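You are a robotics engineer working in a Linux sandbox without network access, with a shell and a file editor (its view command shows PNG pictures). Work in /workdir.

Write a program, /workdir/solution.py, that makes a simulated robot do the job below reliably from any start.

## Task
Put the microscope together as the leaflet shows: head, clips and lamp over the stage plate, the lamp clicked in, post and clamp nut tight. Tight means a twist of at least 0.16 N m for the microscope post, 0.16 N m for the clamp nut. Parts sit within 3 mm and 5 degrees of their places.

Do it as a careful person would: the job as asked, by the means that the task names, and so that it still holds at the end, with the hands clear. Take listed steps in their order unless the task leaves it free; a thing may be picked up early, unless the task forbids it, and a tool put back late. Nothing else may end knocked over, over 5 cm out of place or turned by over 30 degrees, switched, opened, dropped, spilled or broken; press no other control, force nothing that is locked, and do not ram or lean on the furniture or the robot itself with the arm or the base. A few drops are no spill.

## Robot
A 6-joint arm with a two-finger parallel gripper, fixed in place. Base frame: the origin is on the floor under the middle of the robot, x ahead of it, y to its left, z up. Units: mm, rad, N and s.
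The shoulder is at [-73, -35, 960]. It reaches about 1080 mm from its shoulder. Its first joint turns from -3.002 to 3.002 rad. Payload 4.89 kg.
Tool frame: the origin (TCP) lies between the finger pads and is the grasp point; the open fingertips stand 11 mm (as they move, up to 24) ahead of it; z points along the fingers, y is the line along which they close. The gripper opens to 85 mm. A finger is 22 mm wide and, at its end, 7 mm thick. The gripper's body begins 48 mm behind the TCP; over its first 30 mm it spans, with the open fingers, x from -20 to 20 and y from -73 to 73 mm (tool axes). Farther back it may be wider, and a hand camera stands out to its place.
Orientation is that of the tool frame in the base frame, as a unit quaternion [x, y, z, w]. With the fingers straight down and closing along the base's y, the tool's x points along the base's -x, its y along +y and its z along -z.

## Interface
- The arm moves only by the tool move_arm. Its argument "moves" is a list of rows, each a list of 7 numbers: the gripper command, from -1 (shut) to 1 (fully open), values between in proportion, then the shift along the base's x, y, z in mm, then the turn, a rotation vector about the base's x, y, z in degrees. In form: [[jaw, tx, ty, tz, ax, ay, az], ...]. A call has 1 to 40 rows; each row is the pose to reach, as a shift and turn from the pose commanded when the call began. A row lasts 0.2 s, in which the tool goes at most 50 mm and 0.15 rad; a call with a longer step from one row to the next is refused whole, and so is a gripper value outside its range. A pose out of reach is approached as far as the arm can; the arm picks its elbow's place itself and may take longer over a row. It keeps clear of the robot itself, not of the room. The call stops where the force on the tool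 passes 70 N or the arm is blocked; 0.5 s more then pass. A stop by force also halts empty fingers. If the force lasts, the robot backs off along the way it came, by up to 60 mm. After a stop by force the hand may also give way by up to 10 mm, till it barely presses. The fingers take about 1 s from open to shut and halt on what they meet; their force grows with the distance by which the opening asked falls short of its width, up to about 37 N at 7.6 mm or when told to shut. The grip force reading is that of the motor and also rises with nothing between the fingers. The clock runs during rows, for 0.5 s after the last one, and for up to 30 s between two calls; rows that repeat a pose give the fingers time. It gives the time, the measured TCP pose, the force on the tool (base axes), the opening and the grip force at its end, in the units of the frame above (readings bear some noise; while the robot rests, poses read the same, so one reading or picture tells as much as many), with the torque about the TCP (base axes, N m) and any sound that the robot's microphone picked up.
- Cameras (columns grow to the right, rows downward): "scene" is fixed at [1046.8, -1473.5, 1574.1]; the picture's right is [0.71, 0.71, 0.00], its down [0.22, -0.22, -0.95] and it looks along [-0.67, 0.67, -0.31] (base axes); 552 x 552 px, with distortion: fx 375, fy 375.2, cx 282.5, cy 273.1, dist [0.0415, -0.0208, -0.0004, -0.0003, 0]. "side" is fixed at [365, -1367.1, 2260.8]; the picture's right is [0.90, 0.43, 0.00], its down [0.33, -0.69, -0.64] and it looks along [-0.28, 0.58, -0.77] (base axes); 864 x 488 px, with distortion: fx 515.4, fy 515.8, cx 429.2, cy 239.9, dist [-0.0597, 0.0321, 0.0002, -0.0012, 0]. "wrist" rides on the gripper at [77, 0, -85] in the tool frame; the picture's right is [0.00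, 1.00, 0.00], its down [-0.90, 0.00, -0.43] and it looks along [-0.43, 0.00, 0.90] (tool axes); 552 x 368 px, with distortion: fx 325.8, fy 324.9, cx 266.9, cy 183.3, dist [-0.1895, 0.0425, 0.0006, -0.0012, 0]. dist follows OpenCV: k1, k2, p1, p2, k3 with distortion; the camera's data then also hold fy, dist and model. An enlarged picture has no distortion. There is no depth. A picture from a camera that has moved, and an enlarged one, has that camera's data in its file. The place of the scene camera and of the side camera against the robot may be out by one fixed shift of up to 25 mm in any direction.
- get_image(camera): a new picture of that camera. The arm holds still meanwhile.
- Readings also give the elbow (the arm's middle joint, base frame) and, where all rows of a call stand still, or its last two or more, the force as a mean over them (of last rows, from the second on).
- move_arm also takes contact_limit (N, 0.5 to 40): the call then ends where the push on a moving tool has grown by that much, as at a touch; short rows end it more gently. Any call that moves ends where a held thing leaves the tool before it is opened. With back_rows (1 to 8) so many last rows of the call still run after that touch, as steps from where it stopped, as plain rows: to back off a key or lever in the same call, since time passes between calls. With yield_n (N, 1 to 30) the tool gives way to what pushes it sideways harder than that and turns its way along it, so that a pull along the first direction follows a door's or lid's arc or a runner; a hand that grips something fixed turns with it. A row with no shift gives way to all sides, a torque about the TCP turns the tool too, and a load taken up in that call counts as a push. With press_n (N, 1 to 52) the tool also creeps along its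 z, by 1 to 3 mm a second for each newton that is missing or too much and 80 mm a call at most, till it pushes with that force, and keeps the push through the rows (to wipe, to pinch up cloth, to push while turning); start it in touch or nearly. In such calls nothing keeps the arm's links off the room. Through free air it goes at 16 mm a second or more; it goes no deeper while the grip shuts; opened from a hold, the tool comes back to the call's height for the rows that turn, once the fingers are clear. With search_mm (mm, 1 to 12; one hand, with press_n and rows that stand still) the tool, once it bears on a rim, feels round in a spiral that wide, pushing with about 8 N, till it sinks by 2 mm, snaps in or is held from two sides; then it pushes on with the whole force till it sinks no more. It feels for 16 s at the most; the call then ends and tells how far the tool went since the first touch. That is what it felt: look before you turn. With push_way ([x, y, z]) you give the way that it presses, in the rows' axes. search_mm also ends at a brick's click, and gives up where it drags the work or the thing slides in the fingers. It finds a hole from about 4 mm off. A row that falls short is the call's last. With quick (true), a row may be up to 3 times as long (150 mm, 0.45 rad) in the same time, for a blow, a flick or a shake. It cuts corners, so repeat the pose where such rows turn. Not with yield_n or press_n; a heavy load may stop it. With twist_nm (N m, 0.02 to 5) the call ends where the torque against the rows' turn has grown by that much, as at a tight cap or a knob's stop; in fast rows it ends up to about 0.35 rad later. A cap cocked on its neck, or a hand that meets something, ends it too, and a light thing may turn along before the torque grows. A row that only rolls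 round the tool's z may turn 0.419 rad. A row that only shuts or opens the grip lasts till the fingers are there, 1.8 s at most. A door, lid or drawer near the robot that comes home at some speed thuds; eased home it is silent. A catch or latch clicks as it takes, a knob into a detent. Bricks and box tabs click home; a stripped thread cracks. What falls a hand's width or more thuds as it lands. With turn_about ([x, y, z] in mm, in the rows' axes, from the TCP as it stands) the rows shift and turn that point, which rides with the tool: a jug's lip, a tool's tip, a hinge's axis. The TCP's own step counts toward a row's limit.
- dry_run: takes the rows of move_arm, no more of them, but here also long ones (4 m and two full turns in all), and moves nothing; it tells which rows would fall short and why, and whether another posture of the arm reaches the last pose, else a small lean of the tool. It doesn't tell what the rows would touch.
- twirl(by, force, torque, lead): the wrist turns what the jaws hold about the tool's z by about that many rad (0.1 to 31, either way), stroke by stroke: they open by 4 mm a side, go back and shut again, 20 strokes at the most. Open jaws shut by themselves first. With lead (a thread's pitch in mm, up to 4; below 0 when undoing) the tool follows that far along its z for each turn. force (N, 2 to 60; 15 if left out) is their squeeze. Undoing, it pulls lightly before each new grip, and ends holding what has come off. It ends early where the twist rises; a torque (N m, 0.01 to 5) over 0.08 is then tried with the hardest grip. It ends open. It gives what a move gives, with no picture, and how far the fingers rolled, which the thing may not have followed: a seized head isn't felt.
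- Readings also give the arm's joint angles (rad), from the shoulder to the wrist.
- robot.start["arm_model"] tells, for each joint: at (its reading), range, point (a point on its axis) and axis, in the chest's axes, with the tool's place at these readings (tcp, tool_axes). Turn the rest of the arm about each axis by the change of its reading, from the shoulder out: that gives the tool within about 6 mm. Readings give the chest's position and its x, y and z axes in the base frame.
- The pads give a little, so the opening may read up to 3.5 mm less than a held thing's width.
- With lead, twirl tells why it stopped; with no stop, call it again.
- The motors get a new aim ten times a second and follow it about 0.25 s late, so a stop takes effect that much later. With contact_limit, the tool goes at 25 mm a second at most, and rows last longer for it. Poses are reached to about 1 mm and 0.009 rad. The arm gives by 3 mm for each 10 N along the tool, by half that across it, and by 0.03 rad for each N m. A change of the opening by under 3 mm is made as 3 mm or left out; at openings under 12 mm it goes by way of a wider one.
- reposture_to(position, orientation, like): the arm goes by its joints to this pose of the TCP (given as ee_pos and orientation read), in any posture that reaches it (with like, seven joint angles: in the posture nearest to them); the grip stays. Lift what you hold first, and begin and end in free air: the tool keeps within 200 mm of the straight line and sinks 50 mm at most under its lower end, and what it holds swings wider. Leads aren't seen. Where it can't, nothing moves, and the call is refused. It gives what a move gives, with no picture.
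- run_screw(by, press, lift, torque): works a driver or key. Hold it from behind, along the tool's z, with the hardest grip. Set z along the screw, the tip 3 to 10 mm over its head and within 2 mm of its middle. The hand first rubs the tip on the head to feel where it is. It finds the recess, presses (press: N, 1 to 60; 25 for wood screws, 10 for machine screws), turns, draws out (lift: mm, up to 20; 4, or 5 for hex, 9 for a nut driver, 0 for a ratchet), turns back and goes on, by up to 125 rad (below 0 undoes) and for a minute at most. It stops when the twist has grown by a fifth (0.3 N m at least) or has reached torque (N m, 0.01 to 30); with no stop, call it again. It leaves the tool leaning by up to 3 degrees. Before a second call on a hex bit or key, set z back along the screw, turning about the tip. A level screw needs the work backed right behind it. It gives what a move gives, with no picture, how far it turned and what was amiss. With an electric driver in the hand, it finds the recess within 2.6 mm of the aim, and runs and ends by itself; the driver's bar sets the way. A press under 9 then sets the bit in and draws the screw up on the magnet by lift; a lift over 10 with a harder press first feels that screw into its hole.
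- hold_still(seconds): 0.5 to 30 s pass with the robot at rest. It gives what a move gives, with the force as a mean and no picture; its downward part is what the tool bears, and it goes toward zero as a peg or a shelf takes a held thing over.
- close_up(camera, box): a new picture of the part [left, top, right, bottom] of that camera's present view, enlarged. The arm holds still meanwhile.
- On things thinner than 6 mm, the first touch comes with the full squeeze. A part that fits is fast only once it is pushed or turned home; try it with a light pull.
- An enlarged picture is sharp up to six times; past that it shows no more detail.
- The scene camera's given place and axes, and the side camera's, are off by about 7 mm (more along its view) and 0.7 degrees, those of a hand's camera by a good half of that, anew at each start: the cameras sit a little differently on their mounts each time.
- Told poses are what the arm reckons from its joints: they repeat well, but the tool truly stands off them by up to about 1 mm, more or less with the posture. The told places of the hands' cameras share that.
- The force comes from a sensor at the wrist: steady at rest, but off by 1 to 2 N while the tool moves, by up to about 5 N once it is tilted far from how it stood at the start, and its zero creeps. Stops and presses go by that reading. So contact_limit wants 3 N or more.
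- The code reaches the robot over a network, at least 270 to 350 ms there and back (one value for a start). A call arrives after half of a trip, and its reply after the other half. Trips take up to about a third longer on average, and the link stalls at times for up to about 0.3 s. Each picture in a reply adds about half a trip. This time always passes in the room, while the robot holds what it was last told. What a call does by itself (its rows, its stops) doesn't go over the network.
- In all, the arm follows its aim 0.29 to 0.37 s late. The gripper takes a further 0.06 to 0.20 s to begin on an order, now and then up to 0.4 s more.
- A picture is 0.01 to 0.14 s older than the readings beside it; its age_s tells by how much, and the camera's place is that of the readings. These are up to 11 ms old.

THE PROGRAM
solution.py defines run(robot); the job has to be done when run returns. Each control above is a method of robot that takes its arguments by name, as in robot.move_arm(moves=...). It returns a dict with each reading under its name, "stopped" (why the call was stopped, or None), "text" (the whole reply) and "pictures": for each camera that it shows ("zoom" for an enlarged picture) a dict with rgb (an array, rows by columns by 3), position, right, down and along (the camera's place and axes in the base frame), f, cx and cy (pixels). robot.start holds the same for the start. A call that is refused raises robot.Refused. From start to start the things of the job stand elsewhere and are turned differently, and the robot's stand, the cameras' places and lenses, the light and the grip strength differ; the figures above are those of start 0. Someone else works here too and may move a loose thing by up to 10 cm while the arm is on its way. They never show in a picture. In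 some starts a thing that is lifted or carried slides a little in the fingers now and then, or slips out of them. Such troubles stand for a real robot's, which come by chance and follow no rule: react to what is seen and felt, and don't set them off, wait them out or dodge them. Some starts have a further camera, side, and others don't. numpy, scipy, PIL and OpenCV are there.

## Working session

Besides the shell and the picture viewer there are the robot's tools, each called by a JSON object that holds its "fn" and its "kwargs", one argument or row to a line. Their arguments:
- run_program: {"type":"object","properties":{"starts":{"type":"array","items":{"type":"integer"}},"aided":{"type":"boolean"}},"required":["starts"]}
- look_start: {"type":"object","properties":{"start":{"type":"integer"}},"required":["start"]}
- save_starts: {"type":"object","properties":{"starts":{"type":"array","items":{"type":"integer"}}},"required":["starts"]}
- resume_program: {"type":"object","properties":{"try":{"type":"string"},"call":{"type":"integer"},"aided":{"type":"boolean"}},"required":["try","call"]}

Start 0 reads:
time_s: 0.0
ee_pos: [-224.9, 552.2, 1063.6]
orientation: [0.0, 1.0, 0.0, 0.0]
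contact_force: [0.0, 0.0, 0.0]
wrist_torque: [0.0, 0.0, 0.0]
gripper_width: 85.1
grasp_force: 0.1
joint angles: [1.829, 0.286, 0.0, 1.443, 1.73, 1.571, 1.831]
elbow: [22.8, 113.9, 1368.1]
chest position: [0.1, 0.1, 960.0]
chest axes: [[1.0, 0.0, 0.0], [0.0, 1.0, 0.0], [0.0, 0.0, 1.0]]
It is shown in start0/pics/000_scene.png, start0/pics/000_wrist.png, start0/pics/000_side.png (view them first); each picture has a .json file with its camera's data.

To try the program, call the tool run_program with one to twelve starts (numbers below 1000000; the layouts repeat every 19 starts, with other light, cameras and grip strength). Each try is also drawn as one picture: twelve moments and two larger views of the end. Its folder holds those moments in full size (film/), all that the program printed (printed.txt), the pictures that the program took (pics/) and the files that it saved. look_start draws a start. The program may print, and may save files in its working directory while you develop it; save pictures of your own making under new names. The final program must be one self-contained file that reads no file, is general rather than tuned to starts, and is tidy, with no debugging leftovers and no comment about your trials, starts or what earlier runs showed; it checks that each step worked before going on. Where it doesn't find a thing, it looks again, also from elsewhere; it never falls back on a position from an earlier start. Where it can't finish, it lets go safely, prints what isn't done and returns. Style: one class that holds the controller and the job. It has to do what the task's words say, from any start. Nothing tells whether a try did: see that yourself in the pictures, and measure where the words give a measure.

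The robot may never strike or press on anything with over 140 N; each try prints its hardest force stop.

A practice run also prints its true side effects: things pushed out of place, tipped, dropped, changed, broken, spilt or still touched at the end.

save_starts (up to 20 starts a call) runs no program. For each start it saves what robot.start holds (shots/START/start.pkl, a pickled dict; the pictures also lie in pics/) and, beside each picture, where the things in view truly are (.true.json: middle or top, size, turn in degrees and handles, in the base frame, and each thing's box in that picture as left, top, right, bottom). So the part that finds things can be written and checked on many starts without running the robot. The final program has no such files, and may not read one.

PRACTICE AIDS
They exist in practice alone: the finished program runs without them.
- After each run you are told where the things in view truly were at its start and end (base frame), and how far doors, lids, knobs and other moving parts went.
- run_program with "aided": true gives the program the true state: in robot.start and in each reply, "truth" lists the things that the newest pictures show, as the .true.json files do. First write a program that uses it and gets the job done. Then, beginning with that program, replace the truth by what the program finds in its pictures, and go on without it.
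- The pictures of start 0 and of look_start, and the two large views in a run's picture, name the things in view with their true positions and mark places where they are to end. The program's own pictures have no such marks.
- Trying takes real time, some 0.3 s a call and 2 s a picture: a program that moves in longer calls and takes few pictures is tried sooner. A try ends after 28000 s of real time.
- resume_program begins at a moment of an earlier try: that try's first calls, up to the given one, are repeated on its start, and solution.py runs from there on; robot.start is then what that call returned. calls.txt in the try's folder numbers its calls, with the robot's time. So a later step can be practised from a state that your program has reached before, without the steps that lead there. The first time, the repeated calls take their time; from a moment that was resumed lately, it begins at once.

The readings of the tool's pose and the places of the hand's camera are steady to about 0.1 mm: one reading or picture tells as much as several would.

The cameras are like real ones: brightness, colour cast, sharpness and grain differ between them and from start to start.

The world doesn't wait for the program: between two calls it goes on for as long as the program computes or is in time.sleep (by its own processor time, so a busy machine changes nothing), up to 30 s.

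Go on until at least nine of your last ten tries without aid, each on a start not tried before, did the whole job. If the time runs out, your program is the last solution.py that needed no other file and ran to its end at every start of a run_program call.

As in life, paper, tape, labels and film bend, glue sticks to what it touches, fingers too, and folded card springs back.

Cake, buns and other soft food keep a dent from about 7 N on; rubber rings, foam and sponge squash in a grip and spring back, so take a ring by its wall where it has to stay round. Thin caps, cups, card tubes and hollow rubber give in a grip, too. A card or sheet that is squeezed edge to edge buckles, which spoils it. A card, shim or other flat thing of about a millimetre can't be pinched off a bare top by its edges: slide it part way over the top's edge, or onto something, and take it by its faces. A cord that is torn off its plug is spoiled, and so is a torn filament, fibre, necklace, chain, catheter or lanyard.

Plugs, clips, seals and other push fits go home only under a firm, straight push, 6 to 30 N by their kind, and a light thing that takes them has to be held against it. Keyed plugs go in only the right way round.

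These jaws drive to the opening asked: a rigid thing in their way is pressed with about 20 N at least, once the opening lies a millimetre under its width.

```bash
cd /workdir; ls -laR . | head -50; cat start0/pics/*.json; nproc; python3 -V; pip list 2>/dev/null | head -50
```

```text
.:
total 16
drwxr-xr-x  4 agent agent 4096 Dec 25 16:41 .
drwxr-xr-x 22 root  root  4096 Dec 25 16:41 ..
drwxr-xr-x  2 agent agent 4096 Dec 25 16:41 pics
drwxr-xr-x  3 agent agent 4096 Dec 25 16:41 start0

./pics:
total 8
drwxr-xr-x 2 agent agent 4096 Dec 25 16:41 .
drwxr-xr-x 4 agent agent 4096 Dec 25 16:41 ..

./start0:
total 12
drwxr-xr-x 3 agent agent 4096 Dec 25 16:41 .
drwxr-xr-x 4 agent agent 4096 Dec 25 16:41 ..
drwxr-xr-x 2 agent agent 4096 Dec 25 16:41 pics

./start0/pics:
total 1304
drwxr-xr-x 2 agent agent   4096 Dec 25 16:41 .
drwxr-xr-x 3 agent agent   4096 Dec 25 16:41 ..
-rw-r--r-- 1 agent agent    278 Jan  1  1970 000_scene.json
-rw-r--r-- 1 agent agent 376440 Jan  1  1970 000_scene.png
-rw-r--r-- 1 agent agent    275 Jan  1  1970 000_side.json
-rw-r--r-- 1 agent agent 670881 Jan  1  1970 000_side.png
-rw-r--r-- 1 agent agent    274 Jan  1  1970 000_wrist.json
-rw-r--r-- 1 agent agent 262794 Jan  1  1970 000_wrist.png
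{"position": [1046.8, -1473.5, 1574.1], "right": [0.7086, 0.7056, 0.0], "down": [0.2166, -0.2175, -0.9517], "along": [-0.6716, 0.6744, -0.3069], "f": 375.0, "cx": 282.5, "cy": 273.1, "fy": 375.2, "dist": [0.0415, -0.0208, -0.0004, -0.0003, 0], "model": "radial", "age_s": 0.056}{"position": [365.0, -1367.1, 2260.8], "right": [0.9014, 0.433, 0.0], "down": [0.3329, -0.6929, -0.6396], "along": [-0.2769, 0.5765, -0.7687], "f": 515.4, "cx": 429.2, "cy": 239.9, "fy": 515.8, "dist": [-0.0597, 0.0321, 0.0002, -0.0012, 0], "model": "radial", "age_s": 0.092}{"position": [-302.7, 552.4, 1149.1], "right": [0.001, 1.0, -0.0008], "down": [0.9028, -0.0005, 0.4301], "along": [0.4301, -0.0012, -0.9028], "f": 325.8, "cx": 266.9, "cy": 183.3, "fy": 324.9, "dist": [-0.1895, 0.0425, 0.0006, -0.0012, 0], "model": "radial", "age_s": 0.016}2
Python 3.13.15
```

View /workdir/start0/pics/000_scene.png

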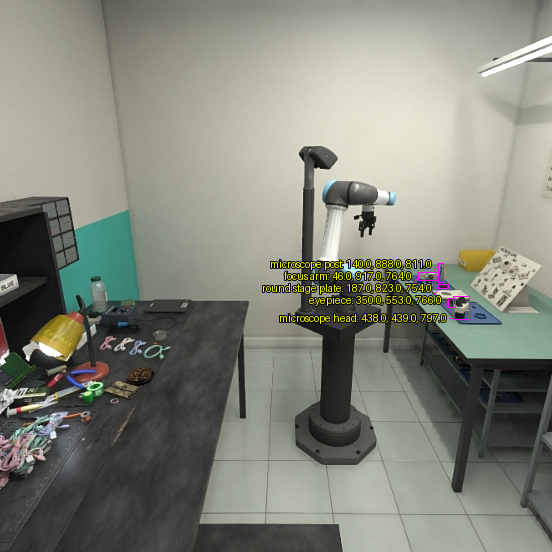

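View /workdir/start0/pics/000_wrist.png

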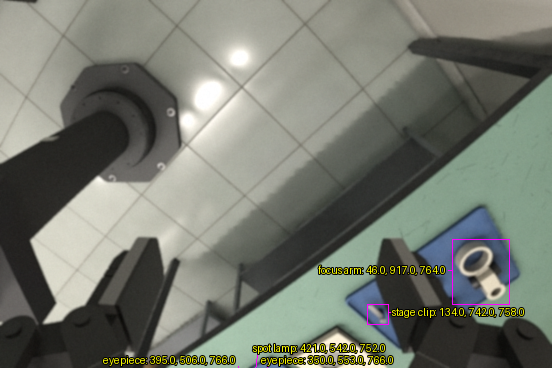

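View /workdir/start0/pics/000_side.png

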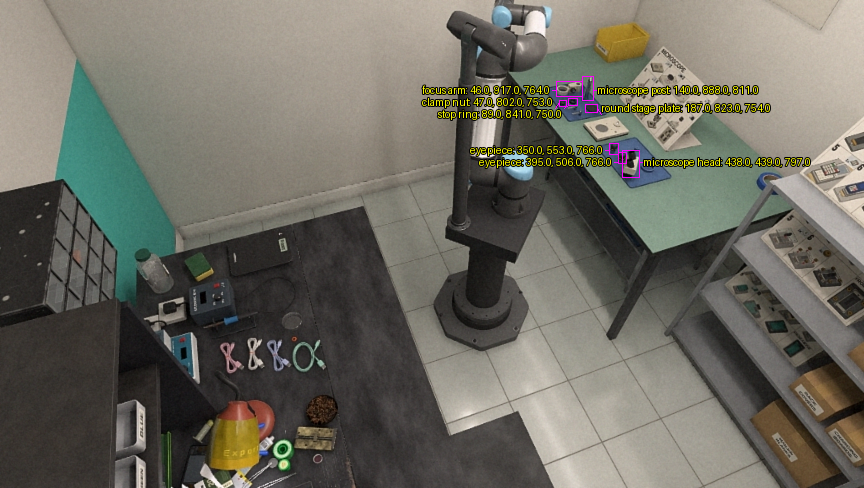

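{"fn": "save_starts", "kwargs": {
  "starts": [0,1,2,3,4,5,6,7,8,9,10,11,12,13,14,15,16,17,18]
}}

```text
shots/0: start.pkl, pics/000_scene.true.json, pics/000_wrist.true.json, pics/000_side.true.json
shots/1: start.pkl, pics/000_scene.true.json, pics/000_wrist.true.json, pics/000_side.true.json
shots/2: start.pkl, pics/000_scene.true.json, pics/000_wrist.true.json, pics/000_side.true.json
shots/3: start.pkl, pics/000_scene.true.json, pics/000_wrist.true.json, pics/000_side.true.json
shots/4: start.pkl, pics/000_scene.true.json, pics/000_wrist.true.json, pics/000_side.true.json
shots/5: start.pkl, pics/000_scene.true.json, pics/000_wrist.true.json, pics/000_side.true.json
shots/6: start.pkl, pics/000_scene.true.json, pics/000_wrist.true.json, pics/000_side.true.json
shots/7: start.pkl, pics/000_scene.true.json, pics/000_wrist.true.json, pics/000_side.true.json
shots/8: start.pkl, pics/000_scene.true.json, pics/000_wrist.true.json, pics/000_side.true.json
shots/9: start.pkl, pics/000_scene.true.json, pics/000_wrist.true.json, pics/000_side.true.json
shots/10: start.pkl, pics/000_scene.true.json, pics/000_wrist.true.json, pics/000_side.true.json
shots/11: start.pkl, pics/000_scene.true.json, pics/000_wrist.true.json, pics/000_side.true.json
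shots/12: start.pkl, pics/000_scene.true.json, pics/000_wrist.true.json, pics/000_side.true.json
shots/13: start.pkl, pics/000_scene.true.json, pics/000_wrist.true.json, pics/000_side.true.json
shots/14: start.pkl, pics/000_scene.true.json, pics/000_wrist.true.json, pics/000_side.true.json
shots/15: start.pkl, pics/000_scene.true.json, pics/000_wrist.true.json, pics/000_side.true.json
shots/16: start.pkl, pics/000_scene.true.json, pics/000_wrist.true.json, pics/000_side.true.json
shots/17: start.pkl, pics/000_scene.true.json, pics/000_wrist.true.json, pics/000_side.true.json
shots/18: start.pkl, pics/000_scene.true.json, pics/000_wrist.true.json, pics/000_side.true.json
```

```bash
cd /workdir; ls shots/0 shots/0/pics; for c in scene wrist side; do cat shots/0/pics/000_$c.true.json; echo; done; python3 -c "
import pickle
s=pickle.load(open('shots/0/start.pkl','rb'))
for k,v in s.items():
    if k!='pictures': print(k, v)
for k,v in s['pictures'].items():
    print(k,{a:(b if a!='rgb' else b.shape) for a,b in v.items()})
"; python3 -c "import cv2,scipy,numpy;print(cv2.__version__,scipy.__version__,numpy.__version__)"
```

```text
shots/0:
pics
start.pkl

shots/0/pics:
000_scene.json
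000_scene.png
000_scene.true.json
000_side.json
000_side.png
000_side.true.json
000_wrist.json
000_wrist.png
000_wrist.true.json
{"time_s": 0.0, "things": [{"name": "round stage plate", "centre": [187.0, 823.0, 754.0], "size": [58.0, 58.0, 7.0], "yaw": -47.0, "tilt": 0, "foot_top_z": [751.0, 758.0], "box": [438, 284, 448, 288]}, {"name": "stage clip", "centre": [134.0, 742.0, 758.0], "size": [12.0, 50.0, 23.0], "yaw": -47.0, "tilt": 0, "foot_top_z": [747.0, 770.0]}, {"name": "stop ring", "centre": [89.0, 841.0, 750.0], "size": [36.0, 36.0, 12.0], "yaw": -47.0, "tilt": 0, "foot_top_z": [744.0, 756.0]}, {"name": "focus arm", "centre": [46.0, 917.0, 764.0], "size": [59.0, 130.0, 40.0], "yaw": -47.0, "tilt": 0, "foot_top_z": [744.0, 784.0], "box": [418, 272, 438, 280]}, {"name": "microscope head", "centre": [438.0, 439.0, 797.0], "size": [88.0, 52.0, 106.0], "yaw": -87.0, "tilt": 0, "foot_top_z": [744.0, 850.0], "box": [453, 296, 469, 319]}, {"name": "eyepiece", "centre": [350.0, 553.0, 766.0], "size": [29.0, 29.0, 44.0], "yaw": -46.0, "tilt": 0, "foot_top_z": [744.0, 788.0], "box": [448, 298, 455, 307]}, {"name": "eyepiece", "centre": [395.0, 506.0, 766.0], "size": [29.0, 29.0, 44.0], "yaw": -46.0, "tilt": 0, "foot_top_z": [744.0, 788.0]}, {"name": "spot lamp", "centre": [421.0, 542.0, 752.0], "size": [32.0, 34.0, 71.0], "yaw": -84.0, "tilt": 90, "foot_top_z": [729.0, 775.0]}, {"name": "microscope post", "centre": [140.0, 888.0, 811.0], "size": [26.0, 26.0, 134.0], "yaw": -47.0, "tilt": 0, "foot_top_z": [744.0, 877.0], "box": [438, 263, 443, 282]}, {"name": "clamp nut", "centre": [47.0, 802.0, 753.0], "size": [30.0, 30.0, 18.0], "yaw": -47.0, "tilt": 0, "foot_top_z": [744.0, 762.0]}]}
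{"time_s": 0.0, "things": [{"name": "round stage plate", "centre": [187.0, 823.0, 754.0], "size": [58.0, 58.0, 7.0], "yaw": -47.0, "tilt": 0, "foot_top_z": [751.0, 758.0]}, {"name": "stage clip", "centre": [134.0, 742.0, 758.0], "size": [12.0, 50.0, 23.0], "yaw": -47.0, "tilt": 0, "foot_top_z": [747.0, 770.0], "box": [367, 304, 388, 324]}, {"name": "stop ring", "centre": [89.0, 841.0, 750.0], "size": [36.0, 36.0, 12.0], "yaw": -47.0, "tilt": 0, "foot_top_z": [744.0, 756.0]}, {"name": "focus arm", "centre": [46.0, 917.0, 764.0], "size": [59.0, 130.0, 40.0], "yaw": -47.0, "tilt": 0, "foot_top_z": [744.0, 784.0], "box": [452, 239, 509, 304]}, {"name": "microscope head", "centre": [438.0, 439.0, 797.0], "size": [88.0, 52.0, 106.0], "yaw": -87.0, "tilt": 0, "foot_top_z": [744.0, 850.0]}, {"name": "eyepiece", "centre": [350.0, 553.0, 766.0], "size": [29.0, 29.0, 44.0], "yaw": -46.0, "tilt": 0, "foot_top_z": [744.0, 788.0], "box": [261, 373, 276, 396]}, {"name": "eyepiece", "centre": [395.0, 506.0, 766.0], "size": [29.0, 29.0, 44.0], "yaw": -46.0, "tilt": 0, "foot_top_z": [744.0, 788.0], "box": [242, 384, 252, 391]}, {"name": "spot lamp", "centre": [421.0, 542.0, 752.0], "size": [32.0, 34.0, 71.0], "yaw": -84.0, "tilt": 90, "foot_top_z": [729.0, 775.0], "box": [253, 387, 261, 393]}, {"name": "microscope post", "centre": [140.0, 888.0, 811.0], "size": [26.0, 26.0, 134.0], "yaw": -47.0, "tilt": 0, "foot_top_z": [744.0, 877.0]}, {"name": "clamp nut", "centre": [47.0, 802.0, 753.0], "size": [30.0, 30.0, 18.0], "yaw": -47.0, "tilt": 0, "foot_top_z": [744.0, 762.0]}]}
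{"time_s": 0.0, "things": [{"name": "round stage plate", "centre": [187.0, 823.0, 754.0], "size": [58.0, 58.0, 7.0], "yaw": -47.0, "tilt": 0, "foot_top_z": [751.0, 758.0], "box": [585, 104, 597, 112]}, {"name": "stage clip", "centre": [134.0, 742.0, 758.0], "size": [12.0, 50.0, 23.0], "yaw": -47.0, "tilt": 0, "foot_top_z": [747.0, 770.0]}, {"name": "stop ring", "centre": [89.0, 841.0, 750.0], "size": [36.0, 36.0, 12.0], "yaw": -47.0, "tilt": 0, "foot_top_z": [744.0, 756.0], "box": [568, 98, 577, 105]}, {"name": "focus arm", "centre": [46.0, 917.0, 764.0], "size": [59.0, 130.0, 40.0], "yaw": -47.0, "tilt": 0, "foot_top_z": [744.0, 784.0], "box": [556, 81, 582, 96]}, {"name": "microscope head", "centre": [438.0, 439.0, 797.0], "size": [88.0, 52.0, 106.0], "yaw": -87.0, "tilt": 0, "foot_top_z": [744.0, 850.0], "box": [622, 150, 639, 177]}, {"name": "eyepiece", "centre": [350.0, 553.0, 766.0], "size": [29.0, 29.0, 44.0], "yaw": -46.0, "tilt": 0, "foot_top_z": [744.0, 788.0], "box": [609, 143, 618, 154]}, {"name": "eyepiece", "centre": [395.0, 506.0, 766.0], "size": [29.0, 29.0, 44.0], "yaw": -46.0, "tilt": 0, "foot_top_z": [744.0, 788.0], "box": [618, 152, 626, 163]}, {"name": "spot lamp", "centre": [421.0, 542.0, 752.0], "size": [32.0, 34.0, 71.0], "yaw": -84.0, "tilt": 90, "foot_top_z": [729.0, 775.0]}, {"name": "microscope post", "centre": [140.0, 888.0, 811.0], "size": [26.0, 26.0, 134.0], "yaw": -47.0, "tilt": 0, "foot_top_z": [744.0, 877.0], "box": [582, 76, 593, 100]}, {"name": "clamp nut", "centre": [47.0, 802.0, 753.0], "size": [30.0, 30.0, 18.0], "yaw": -47.0, "tilt": 0, "foot_top_z": [744.0, 762.0], "box": [559, 100, 566, 106]}]}
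stopped None
text time_s: 0.0
ee_pos: [-224.9, 552.2, 1063.6]
orientation: [0.0, 1.0, 0.0, 0.0]
contact_force: [0.0, 0.0, 0.0]
wrist_torque: [0.0, 0.0, 0.0]
gripper_width: 85.1
grasp_force: 0.1
joint angles: [1.829, 0.286, 0.0, 1.443, 1.73, 1.571, 1.831]
elbow: [22.8, 113.9, 1368.1]
chest position: [0.1, 0.1, 960.0]
chest axes: [[1.0, 0.0, 0.0], [0.0, 1.0, 0.0], [0.0, 0.0, 1.0]]
time_s 0.0
ee_pos [-224.9, 552.2, 1063.6]
orientation [0.0, 1.0, 0.0, 0.0]
contact_force [0.0, 0.0, 0.0]
wrist_torque [0.0, 0.0, 0.0]
gripper_width 85.1
grasp_force 0.1
joint angles [1.829, 0.286, 0.0, 1.443, 1.73, 1.571, 1.831]
elbow [22.8, 113.9, 1368.1]
chest position [0.1, 0.1, 960.0]
chest axes [[1.0, 0.0, 0.0], [0.0, 1.0, 0.0], [0.0, 0.0, 1.0]]
arm_model {'at': [1.8298, 0.28554, 0.0, 1.44426, 1.72927, 1.57115, 1.83015], 'range': [[-2.96706, 2.96706], [-1.65806, 1.95477], [0.0, 0.0], [0.03491, 2.86234], [-1.15192, 4.76475], [-2.96706, 2.96706], [-3.05433, 3.05433]], 'point': [[60.0, 0.0, 0.0], [-73.4, -35.3, 0.0], [-73.4, -35.3, 0.0], [22.6, 113.9, 407.8], [-76.5, 488.1, 345.7], [-199.3, 455.6, 345.7], [-224.9, 552.2, 245.7]], 'axis': [[0.0, 0.0, 1.0], [-0.9667, -0.2561, 0.0], [0.0, 0.0, 0.0], [-0.9667, -0.2561, 0.0], [0.9667, 0.2561, 0.0], [0.2561, -0.9667, 0.0006], [0.0005, -0.0004, -1.0]], 'slides': [False, False, False, False, False, False, False], 'tcp': [-224.8, 552.1, 103.6], 'tool_axes': [[-1.0, 0.0004, -0.0005], [0.0004, 1.0, -0.0004], [0.0005, -0.0004, -1.0]]}
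scene {'position': array([ 1046.8, -1473.5,  1574.1]), 'right': array([0.7086, 0.7056, 0.    ]), 'down': array([ 0.2166, -0.2175, -0.9517]), 'along': array([-0.6716,  0.6744, -0.3069]), 'f': 375.0, 'cx': 282.5, 'cy': 273.1, 'fy': 375.2, 'dist': array([ 0.0415, -0.0208, -0.0004, -0.0003,  0.    ]), 'model': 'radial', 'age_s': 0.056, 'rgb': (552, 552, 3)}
wrist {'position': array([-302.7,  552.4, 1149.1]), 'right': array([ 1.e-03,  1.e+00, -8.e-04]), 'down': array([ 9.028e-01, -5.000e-04,  4.301e-01]), 'along': array([ 0.4301, -0.0012, -0.9028]), 'f': 325.8, 'cx': 266.9, 'cy': 183.3, 'fy': 324.9, 'dist': array([-0.1895,  0.0425,  0.0006, -0.0012,  0.    ]), 'model': 'radial', 'age_s': 0.016, 'rgb': (368, 552, 3)}
side {'position': array([  365. , -1367.1,  2260.8]), 'right': array([0.9014, 0.433 , 0.    ]), 'down': array([ 0.3329, -0.6929, -0.6396]), 'along': array([-0.2769,  0.5765, -0.7687]), 'f': 515.4, 'cx': 429.2, 'cy': 239.9, 'fy': 515.8, 'dist': array([-0.0597,  0.0321,  0.0002, -0.0012,  0.    ]), 'model': 'radial', 'age_s': 0.092, 'rgb': (488, 864, 3)}
4.12.0 1.16.1 2.3.5
```

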